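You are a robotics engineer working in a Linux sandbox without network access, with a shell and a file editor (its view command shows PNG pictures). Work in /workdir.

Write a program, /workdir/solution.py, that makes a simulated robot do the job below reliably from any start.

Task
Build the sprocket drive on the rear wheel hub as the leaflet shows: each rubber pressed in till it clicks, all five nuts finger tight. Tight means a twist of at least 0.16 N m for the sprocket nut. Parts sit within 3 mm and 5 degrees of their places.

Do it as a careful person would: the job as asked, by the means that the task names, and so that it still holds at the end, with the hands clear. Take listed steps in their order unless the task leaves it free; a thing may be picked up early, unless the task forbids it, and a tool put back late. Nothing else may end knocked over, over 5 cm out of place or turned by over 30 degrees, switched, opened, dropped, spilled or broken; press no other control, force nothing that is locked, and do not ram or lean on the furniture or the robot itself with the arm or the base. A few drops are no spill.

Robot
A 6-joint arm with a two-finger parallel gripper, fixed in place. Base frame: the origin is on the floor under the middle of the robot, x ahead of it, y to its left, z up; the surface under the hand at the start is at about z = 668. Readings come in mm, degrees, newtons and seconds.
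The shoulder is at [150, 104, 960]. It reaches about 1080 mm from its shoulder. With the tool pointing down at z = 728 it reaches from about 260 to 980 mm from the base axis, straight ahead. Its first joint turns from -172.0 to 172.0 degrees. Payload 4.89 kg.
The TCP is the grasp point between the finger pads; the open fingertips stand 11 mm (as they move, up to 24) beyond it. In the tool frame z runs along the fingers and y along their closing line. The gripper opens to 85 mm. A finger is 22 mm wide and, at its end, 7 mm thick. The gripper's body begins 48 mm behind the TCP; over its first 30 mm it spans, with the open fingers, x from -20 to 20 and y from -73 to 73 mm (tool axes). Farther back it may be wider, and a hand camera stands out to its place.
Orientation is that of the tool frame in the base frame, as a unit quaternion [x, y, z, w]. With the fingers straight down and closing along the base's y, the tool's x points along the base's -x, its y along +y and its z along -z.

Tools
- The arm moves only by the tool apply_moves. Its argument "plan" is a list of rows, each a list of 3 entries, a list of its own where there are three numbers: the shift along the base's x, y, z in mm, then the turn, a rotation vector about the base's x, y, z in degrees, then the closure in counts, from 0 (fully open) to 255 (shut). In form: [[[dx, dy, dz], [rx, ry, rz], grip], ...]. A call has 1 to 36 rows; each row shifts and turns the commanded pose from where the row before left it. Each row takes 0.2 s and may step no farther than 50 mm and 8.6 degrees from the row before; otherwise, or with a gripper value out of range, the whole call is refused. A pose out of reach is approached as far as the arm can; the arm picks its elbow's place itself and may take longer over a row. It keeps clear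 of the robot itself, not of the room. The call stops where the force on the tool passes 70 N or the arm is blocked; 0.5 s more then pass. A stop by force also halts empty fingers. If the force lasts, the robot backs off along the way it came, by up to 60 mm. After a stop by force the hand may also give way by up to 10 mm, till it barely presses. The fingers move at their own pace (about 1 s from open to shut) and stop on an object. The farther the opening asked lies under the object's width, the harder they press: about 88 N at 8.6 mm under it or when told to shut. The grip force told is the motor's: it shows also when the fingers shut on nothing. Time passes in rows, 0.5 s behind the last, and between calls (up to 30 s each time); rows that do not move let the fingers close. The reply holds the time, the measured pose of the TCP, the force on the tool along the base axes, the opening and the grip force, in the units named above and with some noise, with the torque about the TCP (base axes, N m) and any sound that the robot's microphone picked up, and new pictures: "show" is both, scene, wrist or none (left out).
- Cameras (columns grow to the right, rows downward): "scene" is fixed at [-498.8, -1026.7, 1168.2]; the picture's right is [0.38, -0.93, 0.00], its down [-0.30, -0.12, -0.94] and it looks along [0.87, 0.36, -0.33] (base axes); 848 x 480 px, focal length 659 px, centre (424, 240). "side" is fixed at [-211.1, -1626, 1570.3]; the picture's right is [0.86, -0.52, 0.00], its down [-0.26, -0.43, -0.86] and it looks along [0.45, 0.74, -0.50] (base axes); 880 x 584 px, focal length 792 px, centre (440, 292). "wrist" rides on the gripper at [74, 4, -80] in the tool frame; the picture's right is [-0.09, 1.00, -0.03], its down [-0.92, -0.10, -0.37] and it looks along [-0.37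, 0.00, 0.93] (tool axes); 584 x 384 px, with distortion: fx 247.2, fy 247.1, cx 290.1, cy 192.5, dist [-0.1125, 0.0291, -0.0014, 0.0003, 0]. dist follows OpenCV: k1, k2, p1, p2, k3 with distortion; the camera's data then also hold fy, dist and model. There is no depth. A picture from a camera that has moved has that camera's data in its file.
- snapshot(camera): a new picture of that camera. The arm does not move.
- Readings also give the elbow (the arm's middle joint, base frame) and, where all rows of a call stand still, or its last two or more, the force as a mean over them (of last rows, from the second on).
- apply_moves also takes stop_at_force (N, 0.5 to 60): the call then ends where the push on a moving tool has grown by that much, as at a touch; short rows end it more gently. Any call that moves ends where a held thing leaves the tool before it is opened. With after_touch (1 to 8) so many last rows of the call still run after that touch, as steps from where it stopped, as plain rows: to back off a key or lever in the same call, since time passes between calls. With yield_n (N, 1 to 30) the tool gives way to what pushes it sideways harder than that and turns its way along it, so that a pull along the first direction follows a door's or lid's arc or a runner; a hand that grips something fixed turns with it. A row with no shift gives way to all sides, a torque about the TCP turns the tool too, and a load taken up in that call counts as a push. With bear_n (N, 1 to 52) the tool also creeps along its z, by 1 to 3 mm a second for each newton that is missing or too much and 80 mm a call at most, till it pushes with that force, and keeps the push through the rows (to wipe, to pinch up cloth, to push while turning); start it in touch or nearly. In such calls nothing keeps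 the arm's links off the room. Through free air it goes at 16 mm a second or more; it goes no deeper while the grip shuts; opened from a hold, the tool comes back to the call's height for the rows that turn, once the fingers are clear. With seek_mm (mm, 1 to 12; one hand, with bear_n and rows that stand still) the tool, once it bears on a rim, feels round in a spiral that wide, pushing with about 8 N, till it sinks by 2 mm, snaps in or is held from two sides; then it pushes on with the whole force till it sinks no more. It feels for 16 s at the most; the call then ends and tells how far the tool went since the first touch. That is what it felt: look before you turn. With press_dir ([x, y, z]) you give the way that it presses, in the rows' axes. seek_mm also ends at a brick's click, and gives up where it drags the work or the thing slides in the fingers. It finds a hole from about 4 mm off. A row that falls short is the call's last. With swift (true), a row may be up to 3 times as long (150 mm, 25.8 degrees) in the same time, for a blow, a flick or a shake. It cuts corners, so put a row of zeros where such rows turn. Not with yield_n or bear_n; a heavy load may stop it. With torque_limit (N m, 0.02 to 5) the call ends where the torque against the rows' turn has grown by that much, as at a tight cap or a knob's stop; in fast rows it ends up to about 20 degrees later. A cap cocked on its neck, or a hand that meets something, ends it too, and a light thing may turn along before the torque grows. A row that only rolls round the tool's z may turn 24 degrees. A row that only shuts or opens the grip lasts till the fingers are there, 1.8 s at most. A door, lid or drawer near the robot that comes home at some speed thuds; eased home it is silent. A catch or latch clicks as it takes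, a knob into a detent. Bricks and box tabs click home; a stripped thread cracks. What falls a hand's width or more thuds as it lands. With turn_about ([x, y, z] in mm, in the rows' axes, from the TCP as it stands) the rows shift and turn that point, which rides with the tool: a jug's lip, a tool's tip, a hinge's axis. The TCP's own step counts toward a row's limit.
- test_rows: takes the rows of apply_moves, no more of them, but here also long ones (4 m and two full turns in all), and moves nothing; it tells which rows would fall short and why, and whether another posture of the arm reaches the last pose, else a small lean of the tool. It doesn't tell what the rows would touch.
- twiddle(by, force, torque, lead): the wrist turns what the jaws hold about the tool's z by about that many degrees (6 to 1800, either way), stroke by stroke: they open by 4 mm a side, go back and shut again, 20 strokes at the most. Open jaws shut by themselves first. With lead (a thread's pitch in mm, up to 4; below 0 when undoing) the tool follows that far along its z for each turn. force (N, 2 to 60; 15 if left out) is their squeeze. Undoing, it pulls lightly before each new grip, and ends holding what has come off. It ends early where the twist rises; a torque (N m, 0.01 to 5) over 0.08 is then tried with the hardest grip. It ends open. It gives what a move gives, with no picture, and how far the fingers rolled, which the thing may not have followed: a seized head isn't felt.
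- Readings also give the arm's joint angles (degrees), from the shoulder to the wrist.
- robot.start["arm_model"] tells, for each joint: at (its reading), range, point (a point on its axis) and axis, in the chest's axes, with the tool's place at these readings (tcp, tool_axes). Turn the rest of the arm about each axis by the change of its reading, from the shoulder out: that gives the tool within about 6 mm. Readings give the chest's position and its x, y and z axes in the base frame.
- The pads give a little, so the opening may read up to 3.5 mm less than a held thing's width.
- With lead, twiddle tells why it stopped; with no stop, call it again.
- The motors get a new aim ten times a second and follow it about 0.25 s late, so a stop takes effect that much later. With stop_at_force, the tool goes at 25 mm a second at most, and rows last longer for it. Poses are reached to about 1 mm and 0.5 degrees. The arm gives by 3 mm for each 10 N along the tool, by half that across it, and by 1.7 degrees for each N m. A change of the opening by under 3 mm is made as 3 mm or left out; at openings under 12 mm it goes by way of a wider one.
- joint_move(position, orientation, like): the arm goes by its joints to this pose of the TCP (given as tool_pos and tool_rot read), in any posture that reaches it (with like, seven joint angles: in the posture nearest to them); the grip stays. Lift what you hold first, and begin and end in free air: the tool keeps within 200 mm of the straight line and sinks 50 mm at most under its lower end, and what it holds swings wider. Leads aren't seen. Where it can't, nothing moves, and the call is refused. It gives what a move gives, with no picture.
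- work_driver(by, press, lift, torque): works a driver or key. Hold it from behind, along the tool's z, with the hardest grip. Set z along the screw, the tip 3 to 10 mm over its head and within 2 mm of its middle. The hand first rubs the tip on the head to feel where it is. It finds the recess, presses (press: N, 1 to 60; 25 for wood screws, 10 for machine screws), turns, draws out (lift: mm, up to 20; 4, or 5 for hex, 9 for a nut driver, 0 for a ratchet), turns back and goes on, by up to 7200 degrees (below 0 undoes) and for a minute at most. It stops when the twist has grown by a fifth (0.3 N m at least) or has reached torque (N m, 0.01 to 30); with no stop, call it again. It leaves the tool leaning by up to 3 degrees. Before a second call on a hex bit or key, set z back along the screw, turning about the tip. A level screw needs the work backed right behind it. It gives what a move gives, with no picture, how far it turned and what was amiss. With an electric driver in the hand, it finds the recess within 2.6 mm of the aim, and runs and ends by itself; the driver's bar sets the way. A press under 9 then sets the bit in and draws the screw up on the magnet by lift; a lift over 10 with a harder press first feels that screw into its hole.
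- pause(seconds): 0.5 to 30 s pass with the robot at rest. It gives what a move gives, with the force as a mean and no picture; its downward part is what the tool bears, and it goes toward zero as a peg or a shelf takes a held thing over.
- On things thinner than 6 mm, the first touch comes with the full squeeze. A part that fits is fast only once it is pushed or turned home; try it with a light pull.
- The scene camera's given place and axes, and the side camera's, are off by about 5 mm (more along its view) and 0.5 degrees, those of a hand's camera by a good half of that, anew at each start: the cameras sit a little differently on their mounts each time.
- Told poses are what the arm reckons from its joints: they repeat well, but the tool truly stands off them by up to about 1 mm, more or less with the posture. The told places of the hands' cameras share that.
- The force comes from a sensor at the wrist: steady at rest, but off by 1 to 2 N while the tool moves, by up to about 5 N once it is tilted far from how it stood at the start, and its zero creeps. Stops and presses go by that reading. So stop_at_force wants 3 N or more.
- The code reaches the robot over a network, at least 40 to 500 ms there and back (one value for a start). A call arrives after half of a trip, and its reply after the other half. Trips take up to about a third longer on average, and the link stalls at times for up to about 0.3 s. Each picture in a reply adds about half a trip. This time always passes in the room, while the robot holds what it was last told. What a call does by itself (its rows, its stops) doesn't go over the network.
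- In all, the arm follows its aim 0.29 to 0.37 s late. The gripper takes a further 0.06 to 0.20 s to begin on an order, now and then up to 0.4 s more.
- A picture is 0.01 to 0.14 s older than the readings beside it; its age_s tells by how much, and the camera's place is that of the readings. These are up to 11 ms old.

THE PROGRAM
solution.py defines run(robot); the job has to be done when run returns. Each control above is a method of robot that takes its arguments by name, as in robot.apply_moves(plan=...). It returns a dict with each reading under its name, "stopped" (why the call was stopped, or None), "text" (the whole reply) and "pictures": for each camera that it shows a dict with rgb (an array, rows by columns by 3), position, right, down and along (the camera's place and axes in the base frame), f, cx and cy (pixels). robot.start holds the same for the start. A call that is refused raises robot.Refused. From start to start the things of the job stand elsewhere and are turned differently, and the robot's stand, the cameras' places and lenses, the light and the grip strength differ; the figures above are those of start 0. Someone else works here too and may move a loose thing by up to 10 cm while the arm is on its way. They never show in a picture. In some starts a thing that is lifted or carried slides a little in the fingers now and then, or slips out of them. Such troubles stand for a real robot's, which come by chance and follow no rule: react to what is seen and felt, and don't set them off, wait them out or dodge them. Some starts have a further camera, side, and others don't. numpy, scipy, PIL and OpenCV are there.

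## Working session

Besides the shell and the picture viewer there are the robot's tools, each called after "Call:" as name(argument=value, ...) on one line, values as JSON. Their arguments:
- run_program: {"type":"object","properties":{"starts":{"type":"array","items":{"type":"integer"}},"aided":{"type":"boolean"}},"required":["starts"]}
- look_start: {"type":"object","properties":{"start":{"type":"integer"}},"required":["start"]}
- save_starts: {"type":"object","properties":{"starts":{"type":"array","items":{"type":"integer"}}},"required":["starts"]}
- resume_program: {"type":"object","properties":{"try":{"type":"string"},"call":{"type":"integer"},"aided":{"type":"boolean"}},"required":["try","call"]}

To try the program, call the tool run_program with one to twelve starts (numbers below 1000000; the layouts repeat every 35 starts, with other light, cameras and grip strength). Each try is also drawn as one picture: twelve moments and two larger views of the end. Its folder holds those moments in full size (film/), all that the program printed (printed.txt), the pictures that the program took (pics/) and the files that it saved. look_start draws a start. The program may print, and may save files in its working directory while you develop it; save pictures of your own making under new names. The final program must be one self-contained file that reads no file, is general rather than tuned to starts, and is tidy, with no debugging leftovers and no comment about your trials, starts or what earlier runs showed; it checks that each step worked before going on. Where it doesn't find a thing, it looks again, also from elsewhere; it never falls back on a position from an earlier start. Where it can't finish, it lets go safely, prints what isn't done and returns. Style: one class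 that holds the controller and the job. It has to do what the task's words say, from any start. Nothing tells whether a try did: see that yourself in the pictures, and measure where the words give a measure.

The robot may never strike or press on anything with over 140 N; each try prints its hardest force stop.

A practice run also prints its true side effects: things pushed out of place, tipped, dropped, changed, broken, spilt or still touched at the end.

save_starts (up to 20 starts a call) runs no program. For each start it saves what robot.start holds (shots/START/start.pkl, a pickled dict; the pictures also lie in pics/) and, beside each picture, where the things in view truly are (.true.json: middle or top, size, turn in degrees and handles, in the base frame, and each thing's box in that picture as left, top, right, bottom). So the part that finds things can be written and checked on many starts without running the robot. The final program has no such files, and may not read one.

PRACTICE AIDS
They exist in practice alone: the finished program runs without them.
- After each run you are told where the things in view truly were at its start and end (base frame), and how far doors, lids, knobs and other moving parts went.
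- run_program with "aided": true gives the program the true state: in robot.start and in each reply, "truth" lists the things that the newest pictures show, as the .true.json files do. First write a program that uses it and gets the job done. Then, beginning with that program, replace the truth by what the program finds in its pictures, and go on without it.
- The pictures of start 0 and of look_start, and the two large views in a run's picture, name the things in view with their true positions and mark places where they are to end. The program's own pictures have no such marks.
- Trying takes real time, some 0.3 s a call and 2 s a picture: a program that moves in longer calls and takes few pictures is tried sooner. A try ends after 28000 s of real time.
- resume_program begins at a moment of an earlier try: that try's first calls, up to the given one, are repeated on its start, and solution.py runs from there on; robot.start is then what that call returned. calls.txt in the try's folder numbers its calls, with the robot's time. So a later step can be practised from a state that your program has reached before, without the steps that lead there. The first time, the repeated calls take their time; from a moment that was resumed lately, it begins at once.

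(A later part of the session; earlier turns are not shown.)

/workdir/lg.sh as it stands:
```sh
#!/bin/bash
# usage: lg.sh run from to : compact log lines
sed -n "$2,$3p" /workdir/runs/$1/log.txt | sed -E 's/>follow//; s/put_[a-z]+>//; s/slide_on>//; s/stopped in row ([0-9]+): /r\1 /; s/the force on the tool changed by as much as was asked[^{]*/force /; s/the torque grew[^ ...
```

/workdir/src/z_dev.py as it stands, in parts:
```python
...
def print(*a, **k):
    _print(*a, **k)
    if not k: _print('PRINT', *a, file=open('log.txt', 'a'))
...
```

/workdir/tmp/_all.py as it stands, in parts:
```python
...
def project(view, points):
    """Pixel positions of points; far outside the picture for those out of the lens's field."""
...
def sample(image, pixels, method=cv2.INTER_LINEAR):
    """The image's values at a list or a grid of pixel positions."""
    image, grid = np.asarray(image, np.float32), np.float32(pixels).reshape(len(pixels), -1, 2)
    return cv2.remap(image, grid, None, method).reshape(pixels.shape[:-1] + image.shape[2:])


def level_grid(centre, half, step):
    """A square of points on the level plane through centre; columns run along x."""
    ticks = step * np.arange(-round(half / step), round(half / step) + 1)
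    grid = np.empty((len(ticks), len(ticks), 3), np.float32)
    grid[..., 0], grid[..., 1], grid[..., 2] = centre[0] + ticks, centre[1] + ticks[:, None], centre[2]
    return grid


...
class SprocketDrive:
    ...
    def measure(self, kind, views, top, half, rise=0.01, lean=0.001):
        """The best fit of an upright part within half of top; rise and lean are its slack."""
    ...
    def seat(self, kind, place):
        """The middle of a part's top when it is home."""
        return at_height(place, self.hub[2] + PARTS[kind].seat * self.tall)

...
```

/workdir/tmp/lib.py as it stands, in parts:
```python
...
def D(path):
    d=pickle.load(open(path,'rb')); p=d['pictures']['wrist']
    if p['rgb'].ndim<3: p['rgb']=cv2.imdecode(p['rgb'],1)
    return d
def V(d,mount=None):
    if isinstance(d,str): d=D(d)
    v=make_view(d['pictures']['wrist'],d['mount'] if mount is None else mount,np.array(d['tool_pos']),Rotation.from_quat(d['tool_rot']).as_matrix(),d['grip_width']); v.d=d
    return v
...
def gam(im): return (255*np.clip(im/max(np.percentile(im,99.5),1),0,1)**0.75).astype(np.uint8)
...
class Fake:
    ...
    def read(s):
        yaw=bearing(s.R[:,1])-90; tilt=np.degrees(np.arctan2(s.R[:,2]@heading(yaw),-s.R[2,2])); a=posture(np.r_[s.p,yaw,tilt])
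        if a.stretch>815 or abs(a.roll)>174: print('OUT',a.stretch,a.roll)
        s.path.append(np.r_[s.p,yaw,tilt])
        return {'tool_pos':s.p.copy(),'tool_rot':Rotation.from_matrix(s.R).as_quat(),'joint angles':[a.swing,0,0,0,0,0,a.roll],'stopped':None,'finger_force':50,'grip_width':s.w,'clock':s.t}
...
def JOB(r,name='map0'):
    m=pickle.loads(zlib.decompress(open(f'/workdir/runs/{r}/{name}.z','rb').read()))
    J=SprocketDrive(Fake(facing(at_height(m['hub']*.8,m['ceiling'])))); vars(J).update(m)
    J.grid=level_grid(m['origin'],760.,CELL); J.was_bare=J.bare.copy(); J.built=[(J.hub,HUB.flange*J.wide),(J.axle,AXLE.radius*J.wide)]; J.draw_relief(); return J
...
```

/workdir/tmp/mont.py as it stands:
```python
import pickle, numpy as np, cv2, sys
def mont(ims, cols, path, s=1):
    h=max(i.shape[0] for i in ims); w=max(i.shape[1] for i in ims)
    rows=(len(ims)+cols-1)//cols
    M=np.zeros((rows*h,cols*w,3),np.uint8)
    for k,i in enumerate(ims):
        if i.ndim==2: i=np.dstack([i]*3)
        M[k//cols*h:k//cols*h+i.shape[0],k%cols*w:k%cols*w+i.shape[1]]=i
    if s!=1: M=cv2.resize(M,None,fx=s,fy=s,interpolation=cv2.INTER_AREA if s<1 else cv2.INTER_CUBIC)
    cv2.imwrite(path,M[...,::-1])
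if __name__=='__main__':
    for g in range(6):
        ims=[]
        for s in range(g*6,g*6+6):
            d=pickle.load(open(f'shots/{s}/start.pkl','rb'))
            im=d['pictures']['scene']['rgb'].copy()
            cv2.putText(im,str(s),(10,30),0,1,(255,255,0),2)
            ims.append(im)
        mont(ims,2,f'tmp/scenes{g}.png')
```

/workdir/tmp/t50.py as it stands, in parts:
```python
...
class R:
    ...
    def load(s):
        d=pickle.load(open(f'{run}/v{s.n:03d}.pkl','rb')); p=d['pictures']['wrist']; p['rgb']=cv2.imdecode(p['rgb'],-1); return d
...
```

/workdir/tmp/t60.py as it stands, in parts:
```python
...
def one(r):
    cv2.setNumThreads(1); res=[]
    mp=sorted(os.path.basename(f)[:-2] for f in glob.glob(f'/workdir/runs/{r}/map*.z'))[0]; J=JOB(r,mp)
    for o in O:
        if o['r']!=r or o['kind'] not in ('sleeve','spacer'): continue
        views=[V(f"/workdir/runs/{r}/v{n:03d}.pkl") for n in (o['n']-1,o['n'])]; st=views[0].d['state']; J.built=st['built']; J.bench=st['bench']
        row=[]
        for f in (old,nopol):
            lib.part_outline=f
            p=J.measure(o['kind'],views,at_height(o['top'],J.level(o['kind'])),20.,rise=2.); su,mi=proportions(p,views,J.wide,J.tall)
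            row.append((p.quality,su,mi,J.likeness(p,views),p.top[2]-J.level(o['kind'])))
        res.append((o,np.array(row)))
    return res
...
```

```bash
cd /workdir && cat > nut.py <<'EOF'
import re,sys,numpy as np
A=open(f'/workdir/runs/{sys.argv[1]}/log.txt').read().split('\n'); n=int(sys.argv[2]); sel=[int(a) for a in sys.argv[3:]]
k=0
for i,l in enumerate(A):
    if 'tight reckon' in l:
        k+=1
        if sel and k not in sel: continue
        print('nut',k,'line',i+1)
        for m in A[i-n:i+3]:
            g=re.match(r'(\d+) t(\d+) (\S+) d\[([^]]*)\] j(\S+) F(\[[^]]*\]) T(\[[^]]*\]) w(\S+) f(\S+)(.*)',m)
            if g: print('  ',g[2],g[3].split('>',2)[-1][-18:],np.array(g[4].split(),float).round(1),'j',g[5],'F',g[6],'T',eval(g[7])[2],'w',g[8],'f',g[9],g[10][:30])
EOF
python3 nut.py 024_start163 11
```

```text
nut 1 line 797
   1274 grip [-11.5  46.8  49. ] j -150.6 F [-0.6, 0.9, 0.4] T 0.03 w 15.6 f 31.4   
   1275 nip_up [-11.5  46.8  49. ] j -135.1 F [-0.5, 0.9, 0.7] T 0.04 w 15.6 f 30.6   
   1277 nip_up [-11.5  47.   48.9] j -119.9 F [-0.7, 1.4, 0.7] T 0.03 w 15.6 f 30.6   
   1278 nip_up [-11.5  47.   48.9] j -104.3 F [-0.4, 0.8, 0.7] T 0.04 w 15.6 f 31.1   
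   1280 nip_up [-11.5  47.   48.8] j -89.4 F [-0.4, 1.1, 0.6] T 0.03 w 15.6 f 30.5   
   1282 nip_up [-11.5  47.   48.8] j -73.8 F [-0.3, 0.9, 0.7] T 0.03 w 15.6 f 31.3   
   1283 nip_up [-11.5  47.   48.7] j -58.2 F [-0.8, 0.8, 0.3] T 0.04 w 15.6 f 31.3   
   1285 nip_up [-11.1  47.4  48.6] j -43.1 F [0.9, 1.8, 0.5] T 0.18 w 15.6 f 30.7   
   1286 nip_up [-11.1  47.4  48.6] j -34.6 F [-0.5, 1.0, 0.4] T 0.31 w 15.6 f 30.8   
   1288 nip_up [-11.   47.4  48.6] j -31.6 F [-1.1, 1.0, 0.6] T 0.36 w 16.1 f 30.4   
   1289 grip [-11.   47.4  48.6] j -31.0 F [-0.5, 1.1, 0.7] T 0.02 w 24.8 f 0.0   
   1292 travel>follow [-10.8  47.2  83.3] j -31.0 F [-0.5, 0.1, 0.4] T 0.01 w 24.8 f 0.1   
   1294 travel>follow [-12.   46.8  81.9] j -31.4 F [-0.4, 0.9, 0.5] T 0.04 w 0.0 f 25.1   
nut 2 line 865
   1424 grip [-17.8 -45.4  49.6] j -149.7 F [-2.8, 0.8, 0.1] T 0.05 w 15.6 f 30.4   
   1425 nip_up [-17.9 -45.2  49.6] j -135.2 F [-0.7, 0.5, 1.0] T 0.04 w 15.6 f 30.8   
   1427 nip_up [-18.1 -45.   49.6] j -119.9 F [-1.2, 0.5, 0.7] T 0.04 w 15.6 f 30.9   
   1428 nip_up [-18.1 -45.   49.6] j -104.9 F [-1.1, -0.3, 0.5] T 0.05 w 15.6 f 30.7   
   1430 nip_up [-18.1 -45.   49.5] j -89.9 F [-1.0, 0.9, 1.1] T 0.03 w 15.6 f 30.3   
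   1431 nip_up [-18.1 -45.   49.5] j -74.6 F [-0.5, 0.6, 0.4] T 0.04 w 15.6 f 30.3   
   1433 nip_up [-18.1 -45.   49.4] j -59.2 F [-0.7, 1.1, 0.8] T 0.03 w 15.6 f 30.6   
   1434 nip_up [-18.6 -44.8  49.4] j -43.8 F [-4.7, 0.5, 0.4] T 0.2 w 15.6 f 30.9   
   1436 nip_up [-18.6 -44.6  49.4] j -36.0 F [-4.2, 1.3, 0.6] T 0.29 w 15.6 f 31.2   
   1437 nip_up [-18.6 -44.6  49.4] j -32.1 F [-3.9, 0.8, 0.6] T 0.33 w 15.6 f 30.7   
   1440 grip [-18.6 -44.6  49.1] j -32.2 F [-0.2, 0.5, 0.3] T 0.04 w 24.8 f 0.1   
   1442 travel>follow [-17.3 -44.8  83.3] j -31.8 F [-0.1, 0.6, 0.5] T 0.03 w 24.8 f 0.1   
   1444 travel>follow [-18.5 -44.8  81.6] j -36.8 F [-0.6, 0.8, 0.2] T 0.04 w 0.0 f 24.8   
nut 3 line 926
   1564 follow [40.7 24.8 48.1] j -150.4 F [-0.2, 0.5, 0.8] T 0.03 w 24.8 f 0.1   
   1565 grip [40.8 24.8 48.2] j -150.4 F [0.2, 0.5, 1.0] T 0.03 w 15.6 f 31.2   
   1567 nip_up [40.6 24.6 48.2] j -134.9 F [-0.7, 0.3, 0.7] T 0.02 w 15.6 f 30.8   
   1568 nip_up [40.5 24.6 48.1] j -118.8 F [-0.5, 0.5, 0.8] T 0.03 w 15.6 f 30.5   
   1570 nip_up [40.2 24.  48.2] j -103.5 F [-1.1, 0.7, 0.9] T 0.05 w 15.6 f 31.0   
   1571 nip_up [40.2 24.2 48.1] j -88.7 F [-0.3, 0.4, 1.1] T 0.05 w 15.6 f 31.3   
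   1573 nip_up [40.  24.2 48.1] j -74.2 F [1.2, 2.7, 0.5] T 0.05 w 15.6 f 30.7   
   1574 nip_up [39.9 24.6 48.1] j -59.3 F [1.5, 3.1, 1.3] T 0.04 w 15.6 f 30.8   
   1576 nip_up [39.9 24.6 47.9] j -44.3 F [2.5, 2.7, 0.9] T 0.21 w 15.6 f 30.9   
   1578 nip_up [40.  24.8 48. ] j -37.0 F [3.6, 3.5, 1.0] T 0.32 w 15.6 f 30.4   
   1580 grip [40.  24.8 48. ] j -37.0 F [-0.3, 0.1, 0.4] T 0.03 w 24.8 f 0.0   
   1582 travel>follow [38.9 24.  86.5] j -36.5 F [-0.3, 0.7, 0.4] T 0.02 w 24.8 f 0.1   
   1584 travel>follow [41.7 25.4 81. ] j -39.2 F [-0.2, 0.5, 1.3] T 0.05 w 0.0 f 25.1   
nut 4 line 996
   1718 follow [-46.3   3.8  48.2] j -149.8 F [-0.4, 0.8, 0.2] T 0.04 w 24.8 f 0.0   
   1719 grip [-48.    3.6  48.5] j -149.7 F [-4.1, 0.9, 1.2] T 0.03 w 15.6 f 31.4   
   1721 nip_up [-48.    3.8  48.4] j -134.1 F [-4.1, 0.6, 1.8] T 0.04 w 15.6 f 30.8   
   1722 nip_up [-47.8   3.8  48.4] j -118.9 F [-4.9, 0.6, 1.3] T 0.04 w 15.6 f 30.9   
   1724 nip_up [-47.8   4.   48.3] j -103.5 F [-4.7, 0.6, 1.4] T 0.06 w 15.6 f 30.7   
   1725 nip_up [-47.7   4.   48.2] j -89.4 F [-5.9, 1.3, 2.4] T 0.04 w 15.6 f 31.0   
   1727 nip_up [-47.6   4.   48.2] j -74.2 F [-5.9, 1.4, 2.2] T 0.05 w 15.6 f 31.4   
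   1728 nip_up [-47.6   3.8  48.1] j -59.6 F [-6.1, 1.5, 2.0] T 0.05 w 15.6 f 30.9   
   1730 nip_up [-47.6   3.6  48.1] j -45.0 F [-6.2, 1.7, 2.6] T 0.14 w 15.6 f 30.4   
   1732 nip_up [-47.3   3.4  48. ] j -34.8 F [-3.6, 3.1, 2.7] T 0.32 w 16.1 f 30.4   
   1734 grip [-47.3   3.4  48. ] j -34.7 F [-0.5, -0.3, 1.2] T 0.04 w 24.8 f 0.1   
   1736 travel>follow [-46.3   3.6  83.7] j -34.1 F [-0.6, 0.2, 0.5] T 0.02 w 24.8 f 0.0   
   1738 travel>follow [-48.1   3.   80.7] j -36.9 F [-0.7, 0.2, 1.0] T 0.04 w 0.0 f 25.1   
nut 5 line 1108
   1950 follow [ 37.  -30.6  48.4] j -149.4 F [-0.4, -0.1, 0.9] T 0.03 w 24.8 f 0.1   
   1952 grip [ 36.9 -30.8  48.5] j -149.3 F [-0.6, 0.0, 1.0] T 0.03 w 15.6 f 30.6   
   1953 nip_up [ 37.  -30.8  48.4] j -134.1 F [0.0, 0.1, 0.6] T 0.04 w 15.6 f 31.1   
   1955 nip_up [ 37.  -30.8  48.4] j -118.9 F [0.0, 0.3, 1.0] T 0.03 w 15.6 f 30.7   
   1956 nip_up [ 37.  -30.8  48.3] j -103.4 F [-0.1, 0.6, 0.6] T 0.04 w 15.6 f 31.3   
   1958 nip_up [ 37.  -31.   48.3] j -88.0 F [-0.1, 0.3, 1.3] T 0.04 w 15.6 f 30.7   
   1959 nip_up [ 36.8 -31.   48.2] j -73.0 F [-0.3, 0.0, 0.9] T 0.03 w 15.6 f 30.7   
   1961 nip_up [ 36.8 -31.   48.2] j -57.5 F [-0.3, 0.4, 0.7] T 0.04 w 15.6 f 31.1   
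   1962 nip_up [ 36.5 -31.6  48.4] j -42.5 F [-0.4, -1.1, 0.7] T 0.15 w 15.6 f 31.3   
   1964 nip_up [ 36.2 -32.   48.5] j -32.6 F [0.0, -2.4, 0.6] T 0.33 w 15.6 f 31.1   
   1965 grip [ 36.5 -30.4  48.1] j -31.9 F [0.3, 0.4, 0.6] T 0.03 w 24.8 f 0.1   
   1968 travel>follow [ 36.6 -30.8  83.1] j -31.9 F [0.0, 0.8, 0.7] T 0.02 w 24.8 f 0.1   
   1970 travel>follow [ 36.7 -30.8  81. ] j -22.5 F [-0.5, 0.5, 0.9] T 0.04 w 0.0 f 25.1   
```

```bash
cd /workdir && python3 nut.py 024_start163 62 1 | head -54 | cut -c1-110; ./lg.sh 024_start163 798 806
```

```text
nut 1 line 797
   1160 pick>travel>follow [-103.1 -175.4   10.8] j -65.4 F [-0.5, 0.9, 0.7] T 0.03 w 39.1 f 0.1   
   1162 eize>settle>follow [-103.2 -175.4   10.9] j -65.4 F [-0.5, 1.0, 0.7] T 0.04 w 27.1 f 0.1   
   1168 pick>seize>feel [-102.8 -175.8  -35. ] j -65.4 F [-0.4, 0.5, 0.9] T 0.04 w 27.1 f 0.0   
   1169 pick>seize>grip [-102.7 -175.6  -35. ] j -65.2 F [-0.6, 0.8, 1.0] T 0.04 w 15.6 f 30.6   
   1175 travel>follow [-11.5  47.6  66.3] j -150.2 F [-0.7, 0.9, 0.8] T 0.05 w 15.6 f 30.3   
   1176 fers>settle>follow [-11.   47.   59.7] j -150.7 F [0.2, 0.6, 0.7] T 0.04 w 15.6 f 30.8   
   1180 feel [-11.1  47.   54.2] j -150.7 F [-0.4, 0.0, 1.1] T 0.05 w 15.6 f 31.2  STOP stopped in row 11: the
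   1184 stroke>follow [-10.7  47.4  52.9] j 149.4 F [-1.6, 2.2, 5.5] T 0.03 w 15.6 f 30.7   
   1186 rise [-11.   46.8  55. ] j 149.2 F [0.3, -2.3, -7.2] T 0.04 w 15.6 f 30.8   
   1187 rise [-11.   47.   54.2] j 149.3 F [-0.2, 0.9, -0.8] T 0.01 w 15.6 f 31.1   
   1189 grip [-11.   47.   54.2] j 149.3 F [-0.1, 0.7, 0.4] T 0.02 w 24.8 f 0.1   
   1193 follow [-11.   47.2  54. ] j -150.4 F [-0.4, 1.1, 0.3] T 0.03 w 24.8 f 0.1   
   1195 grip [-10.9  47.2  54.1] j -150.4 F [-0.3, 1.0, 0.4] T 0.01 w 15.6 f 30.7   
   1199 follow [-11.3  46.8  53. ] j 149.5 F [0.0, 0.6, 0.4] T 0.04 w 15.6 f 31.1   
   1200 grip [-11.3  46.8  53. ] j 149.5 F [-0.4, 0.5, 0.4] T 0.03 w 24.8 f 0.0   
   1204 follow [-10.4  46.8  52.8] j -150.6 F [-0.6, 0.8, 0.4] T 0.02 w 24.8 f 0.0   
   1206 grip [-10.6  47.   52.7] j -150.6 F [-1.8, 1.0, 0.5] T 0.03 w 15.6 f 30.9   
   1210 follow [-11.1  46.8  51.7] j 149.5 F [-0.2, 0.1, 0.7] T 0.04 w 15.6 f 31.1   
   1212 grip [-11.1  46.8  51.7] j 149.5 F [-0.2, 0.5, 0.6] T 0.03 w 24.8 f 0.0   
   1216 follow [-10.7  46.6  51.7] j -150.7 F [-0.2, 0.8, 0.6] T 0.03 w 24.8 f 0.0   
   1218 grip [-10.8  46.6  51.7] j -150.6 F [-1.5, 1.1, 0.7] T 0.02 w 15.6 f 31.2   
   1222 follow [-10.8  47.   50.6] j 149.5 F [-0.3, 0.6, 0.7] T 0.05 w 15.6 f 30.6   
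   1224 grip [-10.8  47.   50.6] j 149.5 F [-0.3, 0.7, 0.7] T 0.03 w 24.8 f 0.1   
   1228 follow [-10.8  46.6  51.2] j -150.6 F [-0.5, 0.4, 0.3] T 0.03 w 24.8 f 0.1   
   1230 grip [-10.8  46.6  51.3] j -150.5 F [-0.3, 0.2, 0.2] T 0.02 w 15.6 f 30.5   
   1234 follow [-10.7  47.2  50.1] j 149.7 F [0.1, 0.2, 3.3] T 0.06 w 15.6 f 31.1   
   1235 grip [-10.5  47.2  49. ] j 149.7 F [-0.4, 1.0, 0.4] T 0.04 w 24.8 f 0.2   
   1239 follow [-11.4  46.4  50.2] j -150.7 F [0.0, 0.7, 0.7] T 0.02 w 24.8 f 0.1   
   1241 grip [-11.4  46.4  50.2] j -150.7 F [-0.3, 0.7, 0.7] T 0.03 w 15.6 f 30.9   
   1243 follow [-11.4  47.   50. ] j -70.6 F [-1.4, 1.2, 3.6] T 0.04 w 15.6 f 30.3   
   1245 nip_up [-11.4  47.2  50. ] j -55.4 F [-3.3, 2.5, 3.5] T 0.04 w 15.6 f 30.8   
   1246 nip_up [-11.4  47.4  49.9] j -40.5 F [-2.6, 2.7, 3.9] T 0.04 w 15.6 f 30.5   
   1248 nip_up [-11.4  47.6  49.8] j -25.1 F [-2.8, 2.6, 3.9] T 0.04 w 15.6 f 30.6   
   1250 nip_up [-11.2  47.6  49.8] j -10.1 F [-2.8, 2.2, 1.6] T 0.03 w 15.6 f 30.5   
   1251 nip_up [-11.3  47.4  49.7] j 5.5 F [-1.8, 3.0, 1.7] T 0.04 w 15.6 f 31.0   
   1253 nip_up [-11.1  47.4  49.8] j 20.5 F [-3.3, 2.4, 1.5] T 0.05 w 15.6 f 30.4   
   1254 nip_up [-11.   47.4  49.7] j 35.4 F [-1.2, 3.7, 1.3] T 0.05 w 15.6 f 31.1   
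   1256 nip_up [-10.9  47.4  49.6] j 49.8 F [-0.7, 0.4, 0.4] T 0.04 w 15.6 f 30.5   
   1257 nip_up [-11.   47.4  49.4] j 64.9 F [-0.2, 0.7, 0.5] T 0.03 w 15.6 f 30.4   
   1259 nip_up [-10.9  47.4  49.3] j 80.7 F [-0.2, 0.8, 0.6] T 0.03 w 15.6 f 30.5   
   1260 nip_up [-10.8  47.2  49.3] j 96.3 F [-0.4, 0.1, 0.3] T 0.04 w 15.6 f 30.6   
   1262 nip_up [-10.8  47.2  49.2] j 111.2 F [-0.3, 0.2, 0.7] T 0.02 w 15.6 f 31.2   
   1263 nip_up [-10.7  47.   49.2] j 127.4 F [-0.1, 0.3, 1.1] T 0.03 w 15.6 f 31.1   
   1265 nip_up [-10.7  47.   49.1] j 143.1 F [-0.4, 0.3, 1.1] T 0.04 w 15.6 f 30.4   
   1266 nip_up [-10.7  46.6  49. ] j 149.4 F [-0.2, 0.5, 0.9] T 0.04 w 15.6 f 30.9   
   1268 grip [-10.7  46.6  49. ] j 149.4 F [-0.3, 0.5, 0.9] T 0.03 w 24.8 f 0.0   
   1272 follow [-11.5  46.8  49.1] j -150.7 F [-0.3, 1.1, 0.5] T 0.03 w 24.8 f 0.0   
   1274 grip [-11.5  46.8  49. ] j -150.6 F [-0.6, 0.9, 0.4] T 0.03 w 15.6 f 31.4   
   1275 nip_up [-11.5  46.8  49. ] j -135.1 F [-0.5, 0.9, 0.7] T 0.04 w 15.6 f 30.6   
   1277 nip_up [-11.5  47.   48.9] j -119.9 F [-0.7, 1.4, 0.7] T 0.03 w 15.6 f 30.6   
   1278 nip_up [-11.5  47.   48.9] j -104.3 F [-0.4, 0.8, 0.7] T 0.04 w 15.6 f 31.1   
   1280 nip_up [-11.5  47.   48.8] j -89.4 F [-0.4, 1.1, 0.6] T 0.03 w 15.6 f 30.5   
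   1282 nip_up [-11.5  47.   48.8] j -73.8 F [-0.3, 0.9, 0.7] T 0.03 w 15.6 f 31.3   
564 t1292 press_home>press>travel d[-10.81 47.15 83.31] j-31.0 F[-0.5, 0.1, 0.4] T[0.01] w24.8 f0.1 
565 t1294 press_home>press>travel d[-12.01 46.85 81.91] j-31.4 F[-0.4, 0.9, 0.5] T[0.04] w0.0 f25.1 
566 t1295 press_home>press>settle d[-11.71 46.85 80.61] j-31.6 F[-0.6, 0.7, 0.8] T[0.04] w0.0 f24.9 
567 t1299 press_home>press>feel d[-11.61 46.75 55.71] j-31.6 F[0.0, 0.7, 1.4] T[0.04] w0.0 f20.9 STOP r16 force 
568 t1301 press_home>press>rise d[-11.61 47.05 55.21] j-31.6 F[-1.0, 2.2, 4.8] T[0.05] w0.0 f20.6 
569 t1303 press_home>press>rise d[-11.71 46.95 60.21] j-31.6 F[-0.3, 1.0, 0.4] T[0.01] w0.0 f24.8 
 excess -0.2 clicked False
570 t1306 take>locate>visit>look_round>travel d[-202.21 -110.75 90.21] j-84.6 F[-0.2, 1.0, 0.1] T[0.02] w85.2 f0.0 
 look v093 take>locate>visit>look_round>look
```

```bash
cd /workdir && ./lg.sh 024_start163 927 935;  ./lg.sh 024_start163 1012 1036; ./lg.sh 024_start163 1128 1152
```

```text
681 t1582 press_home>press>travel d[38.89 23.95 86.51] j-36.5 F[-0.3, 0.7, 0.4] T[0.02] w24.8 f0.1 
682 t1584 press_home>press>travel d[41.69 25.45 81.01] j-39.2 F[-0.2, 0.5, 1.3] T[0.05] w0.0 f25.1 
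683 t1586 press_home>press>settle d[40.79 25.95 82.41] j-39.2 F[-0.6, 0.5, 0.9] T[0.04] w0.0 f25.1 
684 t1587 press_home>press>settle d[41.69 25.35 81.31] j-39.2 F[-0.6, 0.5, 0.9] T[0.04] w0.0 f25.9 
685 t1588 press_home>press>settle d[40.79 24.55 81.11] j-39.3 F[-0.6, 0.5, 0.8] T[0.03] w0.0 f24.7 
686 t1590 press_home>press>settle d[40.89 26.05 81.31] j-39.2 F[-0.7, 0.1, 0.6] T[0.04] w0.0 f24.9 
687 t1594 press_home>press>feel d[40.99 26.05 55.61] j-39.2 F[-0.8, 0.1, 2.4] T[0.05] w0.0 f21.6 STOP r17 force 
688 t1596 press_home>press>rise d[41.09 25.95 61.61] j-39.2 F[-0.3, 0.5, 0.0] T[0.02] w0.0 f24.8 
 excess 0.2 clicked False
757 t1764 take>pick>travel d[-252.41 -146.85 10.91] j67.1 F[-0.4, 0.0, 1.3] T[0.05] w39.6 f0.0 
 look v107 take>pick>look
 measure nut q0.76 d[-251.79 -146.11 -50.07] a2.3 
759 t1766 take>pick>seize>settle d[-251.81 -145.65 11.11] j67.2 F[-0.3, 0.0, 1.2] T[0.04] w27.6 f0.1 
760 t1767 take>pick>seize>settle d[-251.81 -145.75 11.01] j67.2 F[-0.3, -0.1, 1.4] T[0.04] w27.6 f0.0 
761 t1769 take>pick>seize>settle d[-251.81 -145.75 11.11] j67.2 F[-0.3, -0.1, 1.3] T[0.04] w27.6 f0.0 
762 t1770 take>pick>seize>settle d[-251.81 -145.75 11.11] j67.2 F[-0.4, 0.0, 1.3] T[0.05] w27.6 f0.0 
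763 t1776 take>pick>seize>feel d[-251.91 -146.45 -35.89] j67.1 F[-0.6, 0.2, 1.1] T[0.05] w27.6 f0.0 
764 t1778 take>pick>seize>grip d[-251.91 -146.45 -35.79] j67.1 F[-0.5, 0.2, 1.1] T[0.05] w15.6 f31.2 
765 t1784 hover_over>travel d[-72.31 -93.55 36.31] j-65.0 F[-0.4, -0.1, 0.5] T[0.02] w2.9 f0.1 STOP r24 the held thing left the tool; the commanded pose is now the measur
PRINT Trying again: the nut slipped out of the fingers.
766 t1786 take>locate>visit>look_round>look_inward>travel d[-72.31 -93.85 90.41] j-45.4 F[-0.5, -0.2, 0.6] T[0.01] w85.2 f0.0 
 look v108 take>locate>visit>look_round>look_inward>look
768 t1794 take>locate>visit>look_round>look_inward>travel d[-72.61 -92.75 89.81] j160.3 F[-0.3, 0.3, 0.5] T[0.04] w85.2 f0.0 
 look v109 take>locate>visit>look_round>look_inward>look
 measure nut q0.00 d[-72.57 -93.67 -50.07] a0.0 
 likeness nut 0.02
 measure nut q0.82 d[ -92.76 -102.38 -51.45] a16.2 
 likeness nut 0.90
 measure nut q0.19 d[-64.51 -56.4 -43.32] a30.9 
 measure nut q0.29 d[ 55.93 -64.91 -51.36] a23.8 
 likeness nut 0.06
770 t1804 take>locate>find_fallen>travel d[ -93.11 -103.35 50.61] j-90.8 F[0.0, -0.2, 0.9] T[0.03] w85.2 f0.1 
771 t1806 take>locate>find_fallen>travel d[ -97.01 -105.05 42.11] j-135.4 F[-0.6, 0.0, 1.3] T[0.03] w85.2 f0.0 
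 look v110 take>locate>find_fallen>look
850 t2000 take>pick>seize>settle d[-97.31 155.45 11.01] j84.5 F[-0.3, 0.5, 0.7] T[0.06] w34.0 f0.0 
851 t2001 take>pick>seize>settle d[-97.31 155.45 10.91] j84.5 F[-0.2, 0.4, 0.6] T[0.05] w34.0 f0.1 
852 t2002 take>pick>seize>settle d[-96.31 154.85 9.81] j84.5 F[-0.5, 0.4, 0.8] T[0.05] w34.0 f0.0 
853 t2008 take>pick>seize>feel d[-97.11 154.65 -33.29] j84.5 F[-0.2, 0.9, 1.1] T[0.06] w34.0 f0.1 
854 t2010 take>pick>seize>grip d[-97.11 154.75 -33.29] j84.5 F[-0.3, 0.8, 1.1] T[0.05] w22.3 f30.7 
855 t2014 hover_over>travel d[ 0.49 -0.15 87.81] j86.7 F[-0.2, 0.6, 1.4] T[0.06] w22.3 f30.6 
 look v121 hover_over>look
 measure spacer q0.36 d[ 0.93 -0.82 73.69] a-0.0 
857 t2016 insert>offers>settle d[-0.41 0.35 81.21] j86.7 F[-0.2, 0.9, 1.3] T[0.07] w22.1 f30.7 
858 t2017 insert>offers>settle d[-0.41 0.35 81.31] j86.7 F[0.1, 1.0, 1.4] T[0.06] w22.1 f30.8 
859 t2018 insert>offers>settle d[ 0.49 -0.15 81.31] j86.7 F[0.1, 1.2, 1.4] T[0.05] w22.1 f30.8 
860 t2020 insert>offers>settle d[ 0.49 -0.15 81.41] j86.7 F[-0.1, 1.0, 1.2] T[0.06] w22.1 f31.2 
861 t2023 insert>feel d[-0.01 -0.15 62.01] j86.7 F[0.2, 0.4, 2.0] T[0.06] w22.1 f30.7 STOP r13 force 
862 t2025 insert>release>grip d[-0.01 -0.15 62.01] j86.7 F[0.3, 0.5, 1.4] T[0.06] w31.2 f0.0 
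863 t2027 press_home>press>travel d[ 0.19 -0.05 98.71] j86.7 F[-0.2, 0.6, 0.4] T[0.03] w31.2 f0.1 
864 t2029 press_home>press>travel d[ 0.19 -0.35 94.61] j86.7 F[-0.6, 0.4, 1.1] T[0.05] w18.0 f0.0 
865 t2031 press_home>press>settle d[ 0.09 -0.35 94.61] j86.7 F[-0.6, 0.5, 1.2] T[0.04] w18.0 f0.0 
866 t2032 press_home>press>settle d[ 0.09 -0.35 94.61] j86.7 F[-0.5, 0.5, 1.0] T[0.05] w18.0 f0.0 
867 t2033 press_home>press>settle d[-0.31 -0.05 93.81] j86.7 F[-0.4, 0.6, 1.3] T[0.06] w18.0 f0.2 
868 t2037 press_home>press>feel d[-0.71 0.65 71.81] j86.7 F[-0.5, 0.8, 2.0] T[0.05] w18.0 f0.1 STOP r15 force 
869 t2039 press_home>press>rise d[-0.51 0.35 71.61] j86.7 F[-1.5, 2.2, 9.4] T[0.05] w18.4 f1.5 
870 t2041 press_home>press>rise d[-0.51 0.25 75.81] j86.7 F[-0.3, 0.4, 1.2] T[0.02] w18.0 f0.0 
 excess -0.1 clicked False
871 t2043 withdraw>travel d[ -0.51 0.25 199.51] j86.7 F[-0.4, 0.5, 0.9] T[0.03] w18.0 f0.0 
PRINT The sprocket drive is built.
```

```bash
cd /workdir/tmp && cat > t61.py <<'EOF'
from lib import *
r='024_start163'; mp=sorted(glob.glob(f'/workdir/runs/{r}/map*.z'))[0].split('/')[-1][:-2]; J=JOB(r,mp); J.built=[]
P=J.seat('nut',J.hub+[-11.3,47,0]); ims=[]
for n in range(92,122):
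    d=D(f'/workdir/runs/{r}/v{n:03d}.pkl'); v=V(d); px=project(v,P[None])[0]
    if 5<px[0]<580 and 5<px[1]<380 and sample(v.clear,px[None])[0]>0.5:
        g=level_grid(P,22,0.15); im=gam(sample(v.rgb,project(v,g),cv2.INTER_CUBIC))[::-1].copy(); p=J.measure('nut',[v],P,4.)
        cv2.putText(im,f"{n} t{d['clock']:.0f} a{p.angle%60:.0f} q{p.quality:.2f}",(3,15),0,0.5,(255,0,0),1); ims.append(im); print(n,d['clock'],d['by'],round(p.angle%60),round(p.quality,2))
mont(ims,6,'m.png',1)
EOF
python3 t61.py
```

```text
92 1174.7 put_nut>hover_over>look 0 0.0
96 1341.2 put_nut>hover_over>look 11 0.5
108 1786.1 put_nut>take>locate>visit>look_round>look_inward>look 0 0.56
109 1794.1 put_nut>take>locate>visit>look_round>look_inward>look 59 0.58
115 1837.3 put_nut>take>locate>visit>look_round>look_inward>look 1 0.54
118 1985.3 slide_on>take>locate>visit>look_round>look 58 0.62
119 1992.2 slide_on>take>locate>visit>look_round>look 2 0.5
121 2013.8 slide_on>hover_over>look 60 0.69
```

View /workdir/tmp/m.png

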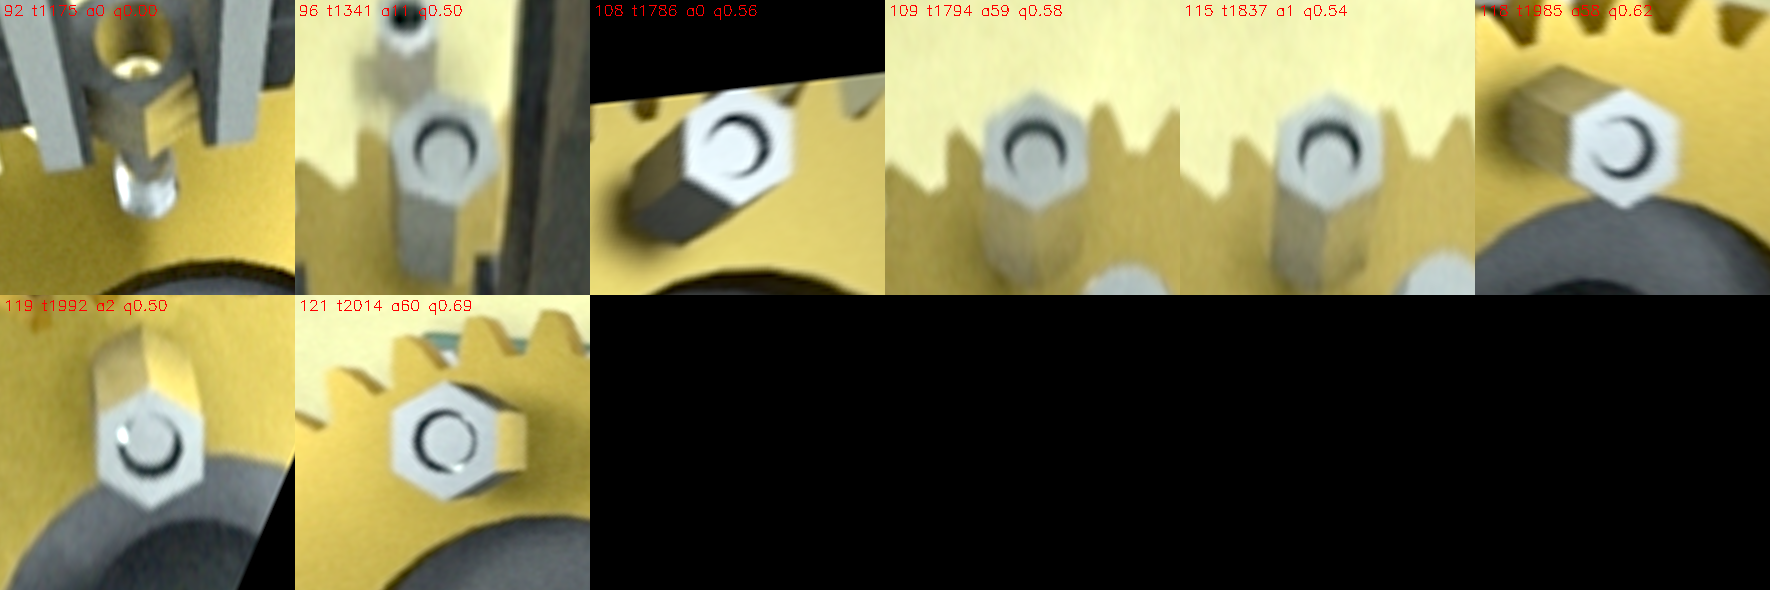

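```bash
cd /workdir/tmp && cat > t62.py <<'EOF'
import glob,pickle,numpy as np,os
for p in sorted(glob.glob('/workdir/runs/01[79]_*')+glob.glob('/workdir/runs/02[01]*')):
    H={}
    for f in sorted(glob.glob(p+'/v*.pkl'))[50:]:
        d=pickle.load(open(f,'rb')); hub=d['state']['hub']
        for t in d.get('truth') or []:
            c=np.array(t['centre'])-hub
            if t['name']=='sprocket nut' and np.hypot(*c[:2])<70 and 20<c[2]<33*d['state']['tall']:
                k=int(round((np.degrees(np.arctan2(c[1],c[0]))-d['state']['pocket']-36)/72))%5
                L=H.setdefault(k,[])
                if not L or abs(L[-1][1]-t['yaw'])>1.5: L.append((round(d['clock']),t['yaw']))
    print(os.path.basename(p),*[' '.join(f'{a}:{b:.0f}' for a,b in L) for L in H.values()],sep=' | ')
EOF
python3 t62.py; cd ..; python3 nut.py 024_start163 62 2 3 4 | grep -v "nip_up" | awk '{print}' | cut -c1-105 | grep -v " grip "
```

```text
017_start4
017_start6 | 1213:-121 1815:-72 | 1363:-6 1815:37 | 1512:-63 1815:10 | 1675:-19 1815:-16 | 1815:-127
017_start8 | 1115:-38 | 1284:75 | 1452:-103 | 1623:16 | 1793:-104
017_start9
019_start10 | 1686:19 1893:-47 1893:19 1902:-47 1902:19 1910:-47 1910:19 1916:-47 1916:19 1922:-47 1922:19 1928:-47 1928:19 | 1856:88 | 2116:35 | 2292:-29 | 2488:145
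019_start12 | 1695:71 | 1861:-53 | 1906:125 2114:129 | 2325:-116 | 2505:-112
019_start13 | 1648:-47 | 1844:134 | 1906:48 2146:-164 | 2362:-108 | 2834:-136
019_start4 | 1641:20 | 1769:-107 1975:16 | 2148:-41 | 2352:-165 | 2525:-45
020_start119 | 834:-93 | 976:-157 | 1126:24 | 1284:21 | 1426:-100
020_start120 | 965:-123 | 1148:-10 | 1340:-6 | 1534:170 | 1801:107
020_start121
020_start122 | 1294:79 | 1452:-104 | 1607:-55 | 1828:133 | 2376:139
020_start124
020_start125 | 934:3 | 1121:123 | 1290:117 | 1470:-118 | 1861:52
020_start126 | 1084:-129 | 1298:51 | 1490:-27 | 1645:-8 | 1814:-78
020_start127 | 841:-6 | 988:63 | 1125:-10 | 1292:60 | 1485:174
020_start128 | 2063:132 | 2198:126 | 2338:12 | 2490:-115 | 2653:127
021_start121 | 959:157 | 1120:-23 | 1285:-146 | 1456:-82 | 1611:-93
021_start124 | 895:2 | 1070:53 | 1214:-118 | 1358:115 | 1501:120
021_start130 | 751:48 | 917:45 | 1049:165 | 1183:-14 | 1345:161
021_start131 | 933:-135 | 1128:-82 | 1270:-139 | 1418:-77 | 1579:-143
021_start132 | 970:-142 | 1122:-28 | 1271:-147 | 1421:140 | 1570:150
021_start133 | 991:106 | 1154:41 | 1326:103 | 1504:165 | 1728:158
nut 2 line 865
   1303 rise [-11.7  47.   60.2] j -31.6 F [-0.3, 1.0, 0.4] T 0.01 w 0.0 f 24.8   
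   1306 ound>travel>follow [-202.2 -110.8   90.2] j -84.6 F [-0.2, 1.0, 0.1] T 0.02 w 85.2 f 0.0   
   1313 ound>travel>follow [-202.2 -110.8   90.4] j 84.7 F [-0.4, 0.5, 0.3] T 0.02 w 85.2 f 0.1   
   1317 pick>travel>follow [-202.7 -110.6   10.4] j 93.0 F [-0.2, 0.6, 0.5] T 0.04 w 39.6 f 0.1   
   1319 eize>settle>follow [-202.7 -110.6   10.5] j 93.0 F [-0.1, 0.5, 0.7] T 0.04 w 27.6 f 0.0   
   1321 pick>seize>settle [-201.9 -110.    10.6] j 93.1 F [0.0, 0.5, 0.2] T 0.04 w 27.6 f 0.0   
   1322 pick>seize>settle [-202.  -110.    10.6] j 93.1 F [0.0, 0.6, 0.3] T 0.04 w 27.6 f 0.0   
   1323 pick>seize>settle [-202.7 -110.8   10.6] j 93.0 F [-0.2, 0.6, 0.3] T 0.04 w 27.6 f 0.0   
   1329 pick>seize>feel [-202.1 -111.6  -33.5] j 93.1 F [-0.1, 0.6, 0.3] T 0.04 w 27.6 f 0.1   
   1331 pick>seize>grip [-202.1 -111.6  -33.5] j 93.1 F [-0.3, 0.8, 0.4] T 0.04 w 15.6 f 31.1   
   1339 travel>follow [-28.4 -48.6  81.6] j -135.9 F [-0.3, 0.5, 0.2] T 0.05 w 15.6 f 31.2   
   1341 travel>follow [-18.5 -43.6  68.2] j -149.7 F [-0.2, 0.5, 0.8] T 0.05 w 15.6 f 30.7   
   1343 fers>settle>follow [-17.7 -44.2  61.3] j -149.7 F [-0.4, 1.0, 0.7] T 0.04 w 15.6 f 30.8   
   1344 offers>settle [-18.6 -45.   61.3] j -149.8 F [-0.3, 0.9, 0.8] T 0.05 w 15.6 f 30.6   
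   1346 offers>settle [-18.6 -44.8  61.3] j -149.8 F [-0.5, 0.8, 0.8] T 0.03 w 15.6 f 31.2   
   1347 offers>settle [-17.7 -44.2  61.4] j -149.7 F [-0.1, 0.6, 0.8] T 0.03 w 15.6 f 30.4   
   1350 feel [-18.  -45.2  55.2] j -149.8 F [-2.2, 0.0, 6.2] T 0.04 w 15.6 f 30.4   
   1354 stroke>follow [-18.1 -45.2  52.9] j 150.1 F [-3.8, -0.2, 9.2] T 0.05 w 15.6 f 30.7   
   1356 rise [-18.2 -44.6  55.8] j 150.1 F [-0.7, 1.0, -7.6] T 0.04 w 15.6 f 30.4   
   1358 rise [-17.9 -45.   55.3] j 150.1 F [-0.1, 0.5, 0.8] T 0.0 w 15.6 f 31.5   
   1363 follow [-17.6 -44.8  55.4] j -150.1 F [-0.2, 0.2, 0.5] T 0.03 w 24.8 f 0.1   
   1369 follow [-17.9 -44.8  54.6] j 150.3 F [-0.2, 0.4, 3.2] T 0.04 w 15.6 f 30.8   
   1375 follow [-17.4 -44.2  54.6] j -149.9 F [-0.5, 0.8, 0.0] T 0.04 w 24.8 f 0.1   
   1381 follow [-18.4 -45.2  53.5] j 150.4 F [-0.3, 0.7, 3.4] T 0.05 w 15.6 f 30.7   
   1387 follow [-17.5 -45.2  53.5] j -150.2 F [-0.5, 0.9, 0.8] T 0.03 w 24.8 f 0.0   
   1393 follow [-17.6 -45.2  52.4] j 150.5 F [-1.8, -1.2, 3.6] T 0.05 w 15.6 f 30.7   
   1398 follow [-17.4 -44.8  52.3] j -149.8 F [-0.4, 0.6, 0.5] T 0.02 w 24.8 f 0.2   
   1404 follow [-17.9 -45.2  51.1] j 150.3 F [-2.2, 1.4, 3.6] T 0.05 w 15.6 f 31.0   
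   1410 follow [-17.4 -44.6  50.6] j -150.0 F [-0.2, 0.5, 0.8] T 0.02 w 24.8 f 0.1   
   1416 follow [-18.2 -44.8  49.4] j 148.6 F [-0.7, 1.4, 0.6] T 0.03 w 15.6 f 31.2   
   1422 follow [-17.4 -45.4  49.6] j -149.7 F [-0.3, 0.4, 0.3] T 0.03 w 24.8 f 0.1   
   1442 travel>follow [-17.3 -44.8  83.3] j -31.8 F [-0.1, 0.6, 0.5] T 0.03 w 24.8 f 0.1   
   1444 travel>follow [-18.5 -44.8  81.6] j -36.8 F [-0.6, 0.8, 0.2] T 0.04 w 0.0 f 24.8   
nut 3 line 926
   1442 travel>follow [-17.3 -44.8  83.3] j -31.8 F [-0.1, 0.6, 0.5] T 0.03 w 24.8 f 0.1   
   1444 travel>follow [-18.5 -44.8  81.6] j -36.8 F [-0.6, 0.8, 0.2] T 0.04 w 0.0 f 24.8   
   1446 settle>follow [-18.5 -44.8  81.7] j -36.8 F [-0.4, 0.6, 0.3] T 0.04 w 0.0 f 24.8   
   1450 feel [-18.  -45.4  55.2] j -36.8 F [-0.1, 0.6, 2.7] T 0.03 w 0.0 f 20.7  STOP stopped in row 17: 
   1452 rise [-18.3 -44.8  61. ] j -36.8 F [-0.3, 0.8, 0.2] T 0.02 w 0.0 f 24.8   
   1454 ound>travel>follow [-191.5  -49.2   90.4] j -84.9 F [0.3, 0.7, 0.5] T 0.04 w 85.2 f 0.0   
   1462 ound>travel>follow [-191.6  -49.8   90.2] j 84.7 F [-0.2, 0.2, 1.0] T 0.01 w 85.2 f 0.0   
   1466 pick>travel>follow [-190.9  -49.4   10.8] j 63.8 F [-0.3, 0.6, 0.9] T 0.03 w 39.1 f 0.1   
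   1467 eize>settle>follow [-191.   -49.2   10.8] j 63.8 F [-0.2, 0.5, 1.0] T 0.03 w 27.1 f 0.0   
   1473 pick>seize>feel [-190.8  -49.   -35.2] j 63.8 F [0.4, 0.8, 1.0] T 0.04 w 27.1 f 0.1   
   1475 pick>seize>grip [-190.8  -49.   -35.2] j 63.8 F [0.3, 0.7, 0.8] T 0.04 w 15.6 f 30.4   
   1484 travel>follow [41.4 24.6 99.6] j -150.2 F [-0.6, 0.4, 0.3] T 0.03 w 15.6 f 30.9   
   1485 travel>follow [41.4 24.4 66.5] j -150.2 F [-0.1, 0.4, 0.9] T 0.04 w 15.6 f 30.5   
   1487 fers>settle>follow [42.1 25.2 59.4] j -149.9 F [-0.2, 0.5, 0.5] T 0.04 w 15.6 f 30.5   
   1490 feel [41.7 25.  53.9] j -150.0 F [-0.6, 0.4, 1.5] T 0.04 w 15.6 f 30.6  STOP stopped in row 11: t
   1494 stroke>follow [41.7 25.6 52.6] j 150.3 F [0.2, 0.3, 4.2] T 0.05 w 15.6 f 30.9   
   1496 rise [41.  25.4 54.5] j 150.1 F [-2.7, 0.3, -6.4] T 0.01 w 15.6 f 30.9   
   1497 rise [41.4 25.4 54.1] j 150.2 F [-3.2, 0.3, -0.8] T 0.01 w 15.6 f 30.7   
   1503 follow [41.3 24.4 53.8] j -150.6 F [-0.7, 0.5, 0.4] T 0.03 w 24.8 f 0.0   
   1509 follow [41.4 25.4 52.6] j 149.7 F [-0.6, 0.0, 0.4] T 0.04 w 15.6 f 30.9   
   1515 follow [41.9 24.8 53. ] j -150.2 F [-0.7, 0.5, 0.2] T 0.03 w 24.8 f 0.0   
   1521 follow [41.7 25.8 52.1] j 150.2 F [2.1, -1.2, 2.9] T 0.05 w 15.6 f 30.4   
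   1527 follow [41.5 24.8 52.3] j -150.0 F [-0.7, 0.5, 0.9] T 0.02 w 24.8 f 0.1   
   1532 follow [41.7 25.4 51.1] j 149.8 F [1.7, -0.6, 3.4] T 0.04 w 15.6 f 30.8   
   1538 follow [41.5 24.  51. ] j -150.6 F [-0.1, 0.5, 0.4] T 0.04 w 24.8 f 0.0   
   1544 follow [42.3 25.6 49.8] j 150.3 F [1.3, -1.7, 1.7] T 0.05 w 15.6 f 30.8   
   1550 follow [41.5 24.6 49.9] j -150.2 F [-0.4, 0.3, 1.0] T 0.02 w 24.8 f 0.1   
   1556 follow [42.2 25.2 49. ] j 146.1 F [3.6, -0.2, 2.6] T 0.04 w 15.6 f 31.3   
   1564 follow [40.7 24.8 48.1] j -150.4 F [-0.2, 0.5, 0.8] T 0.03 w 24.8 f 0.1   
   1582 travel>follow [38.9 24.  86.5] j -36.5 F [-0.3, 0.7, 0.4] T 0.02 w 24.8 f 0.1   
   1584 travel>follow [41.7 25.4 81. ] j -39.2 F [-0.2, 0.5, 1.3] T 0.05 w 0.0 f 25.1   
nut 4 line 996
   1596 rise [41.1 26.  61.6] j -39.2 F [-0.3, 0.5, 0.0] T 0.02 w 0.0 f 24.8   
   1599 ound>travel>follow [-15.7 197.4  80. ] j -84.6 F [-0.5, -0.1, 0.3] T 0.03 w 85.2 f 0.0   
   1606 ound>travel>follow [-15.6 197.4  80.1] j 84.9 F [-0.3, 0.4, 0.5] T 0.03 w 85.2 f 0.2   
   1611 pick>travel>follow [-15.9 197.6  10.8] j 109.7 F [-0.7, 0.7, 1.1] T 0.04 w 39.6 f 0.0   
   1613 eize>settle>follow [-16.  197.6  10.8] j 109.6 F [-0.8, 0.4, 1.1] T 0.04 w 27.6 f 0.1   
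   1614 pick>seize>settle [-15.1 198.4  10.7] j 109.8 F [-0.6, 0.3, 0.9] T 0.03 w 27.6 f 0.2   
   1615 pick>seize>settle [-14.5 197.6  10.5] j 109.7 F [-0.5, 0.5, 0.8] T 0.03 w 27.6 f 0.0   
   1617 pick>seize>settle [-15.6 197.6  10.8] j 109.7 F [-0.2, 0.6, 0.7] T 0.03 w 27.6 f 0.0   
   1622 pick>seize>feel [-15.5 198.  -35.2] j 109.7 F [-0.5, 0.0, 1.0] T 0.04 w 27.6 f 0.0   
   1624 pick>seize>grip [-15.5 198.  -35.2] j 109.7 F [-0.6, 0.1, 0.9] T 0.04 w 15.6 f 30.6   
   1633 travel>follow [-47.8   3.2  83.3] j -149.6 F [-0.8, 1.0, 0.5] T 0.03 w 15.6 f 31.1   
   1634 travel>follow [-47.7   3.4  66.7] j -149.6 F [-0.8, 0.1, 0.6] T 0.04 w 15.6 f 31.3   
   1636 fers>settle>follow [-48.7   4.   59.3] j -149.6 F [-0.5, -0.1, 0.7] T 0.05 w 15.6 f 30.1   
   1638 offers>settle [-48.7   4.   59.4] j -149.6 F [-0.7, 0.0, 0.9] T 0.05 w 15.6 f 30.8   
   1639 offers>settle [-48.7   4.   59.4] j -149.6 F [-0.7, 0.2, 0.9] T 0.05 w 15.6 f 31.3   
   1640 offers>settle [-48.7   4.   59.4] j -149.6 F [-0.7, 0.1, 0.8] T 0.05 w 15.6 f 30.9   
   1644 feel [-48.2   3.8  54.1] j -150.0 F [0.3, 0.3, 1.7] T 0.05 w 15.6 f 30.9  STOP stopped in row 11:
   1648 stroke>follow [-48.3   3.4  52.8] j 150.2 F [-1.8, 1.3, 5.5] T 0.06 w 15.6 f 31.1   
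   1650 rise [-48.1   3.4  54.4] j 150.3 F [2.1, -1.2, -8.1] T 0.02 w 15.6 f 31.3   
   1651 rise [-48.1   3.4  54.2] j 150.2 F [-0.8, 0.6, -0.9] T 0.03 w 15.6 f 31.2   
   1657 follow [-48.3   3.2  54. ] j -149.8 F [-0.2, 0.5, 0.4] T 0.03 w 24.8 f 0.0   
   1663 follow [-47.8   3.8  53. ] j 150.3 F [-1.0, 0.0, 0.8] T 0.05 w 15.6 f 30.9   
   1669 follow [-47.9   4.   53.1] j -149.7 F [-0.4, 0.3, 1.0] T 0.03 w 24.8 f 0.1   
   1675 follow [-48.1   3.8  52.2] j 150.7 F [-1.3, 0.6, 3.4] T 0.05 w 15.6 f 30.8   
   1681 follow [-47.3   2.8  52.2] j -149.9 F [-0.5, 0.5, 0.5] T 0.02 w 24.8 f 0.0   
   1686 follow [-47.5   3.6  51.2] j 150.2 F [-1.6, -0.3, 3.5] T 0.04 w 15.6 f 30.3   
   1692 follow [-47.    3.8  51.2] j -149.7 F [-0.6, 0.6, 0.7] T 0.04 w 24.8 f 0.0   
   1698 follow [-48.1   3.6  50.1] j 150.3 F [-1.2, 0.6, 3.4] T 0.06 w 15.6 f 30.3   
   1704 follow [-47.1   4.   49.1] j -149.5 F [-0.3, 0.7, 0.9] T 0.03 w 24.8 f 0.0   
   1710 follow [-48.2   3.4  48.7] j 143.6 F [-5.2, 0.3, 1.2] T 0.04 w 15.6 f 30.3   
   1718 follow [-46.3   3.8  48.2] j -149.8 F [-0.4, 0.8, 0.2] T 0.04 w 24.8 f 0.0   
   1736 travel>follow [-46.3   3.6  83.7] j -34.1 F [-0.6, 0.2, 0.5] T 0.02 w 24.8 f 0.0   
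   1738 travel>follow [-48.1   3.   80.7] j -36.9 F [-0.7, 0.2, 1.0] T 0.04 w 0.0 f 25.1   
```

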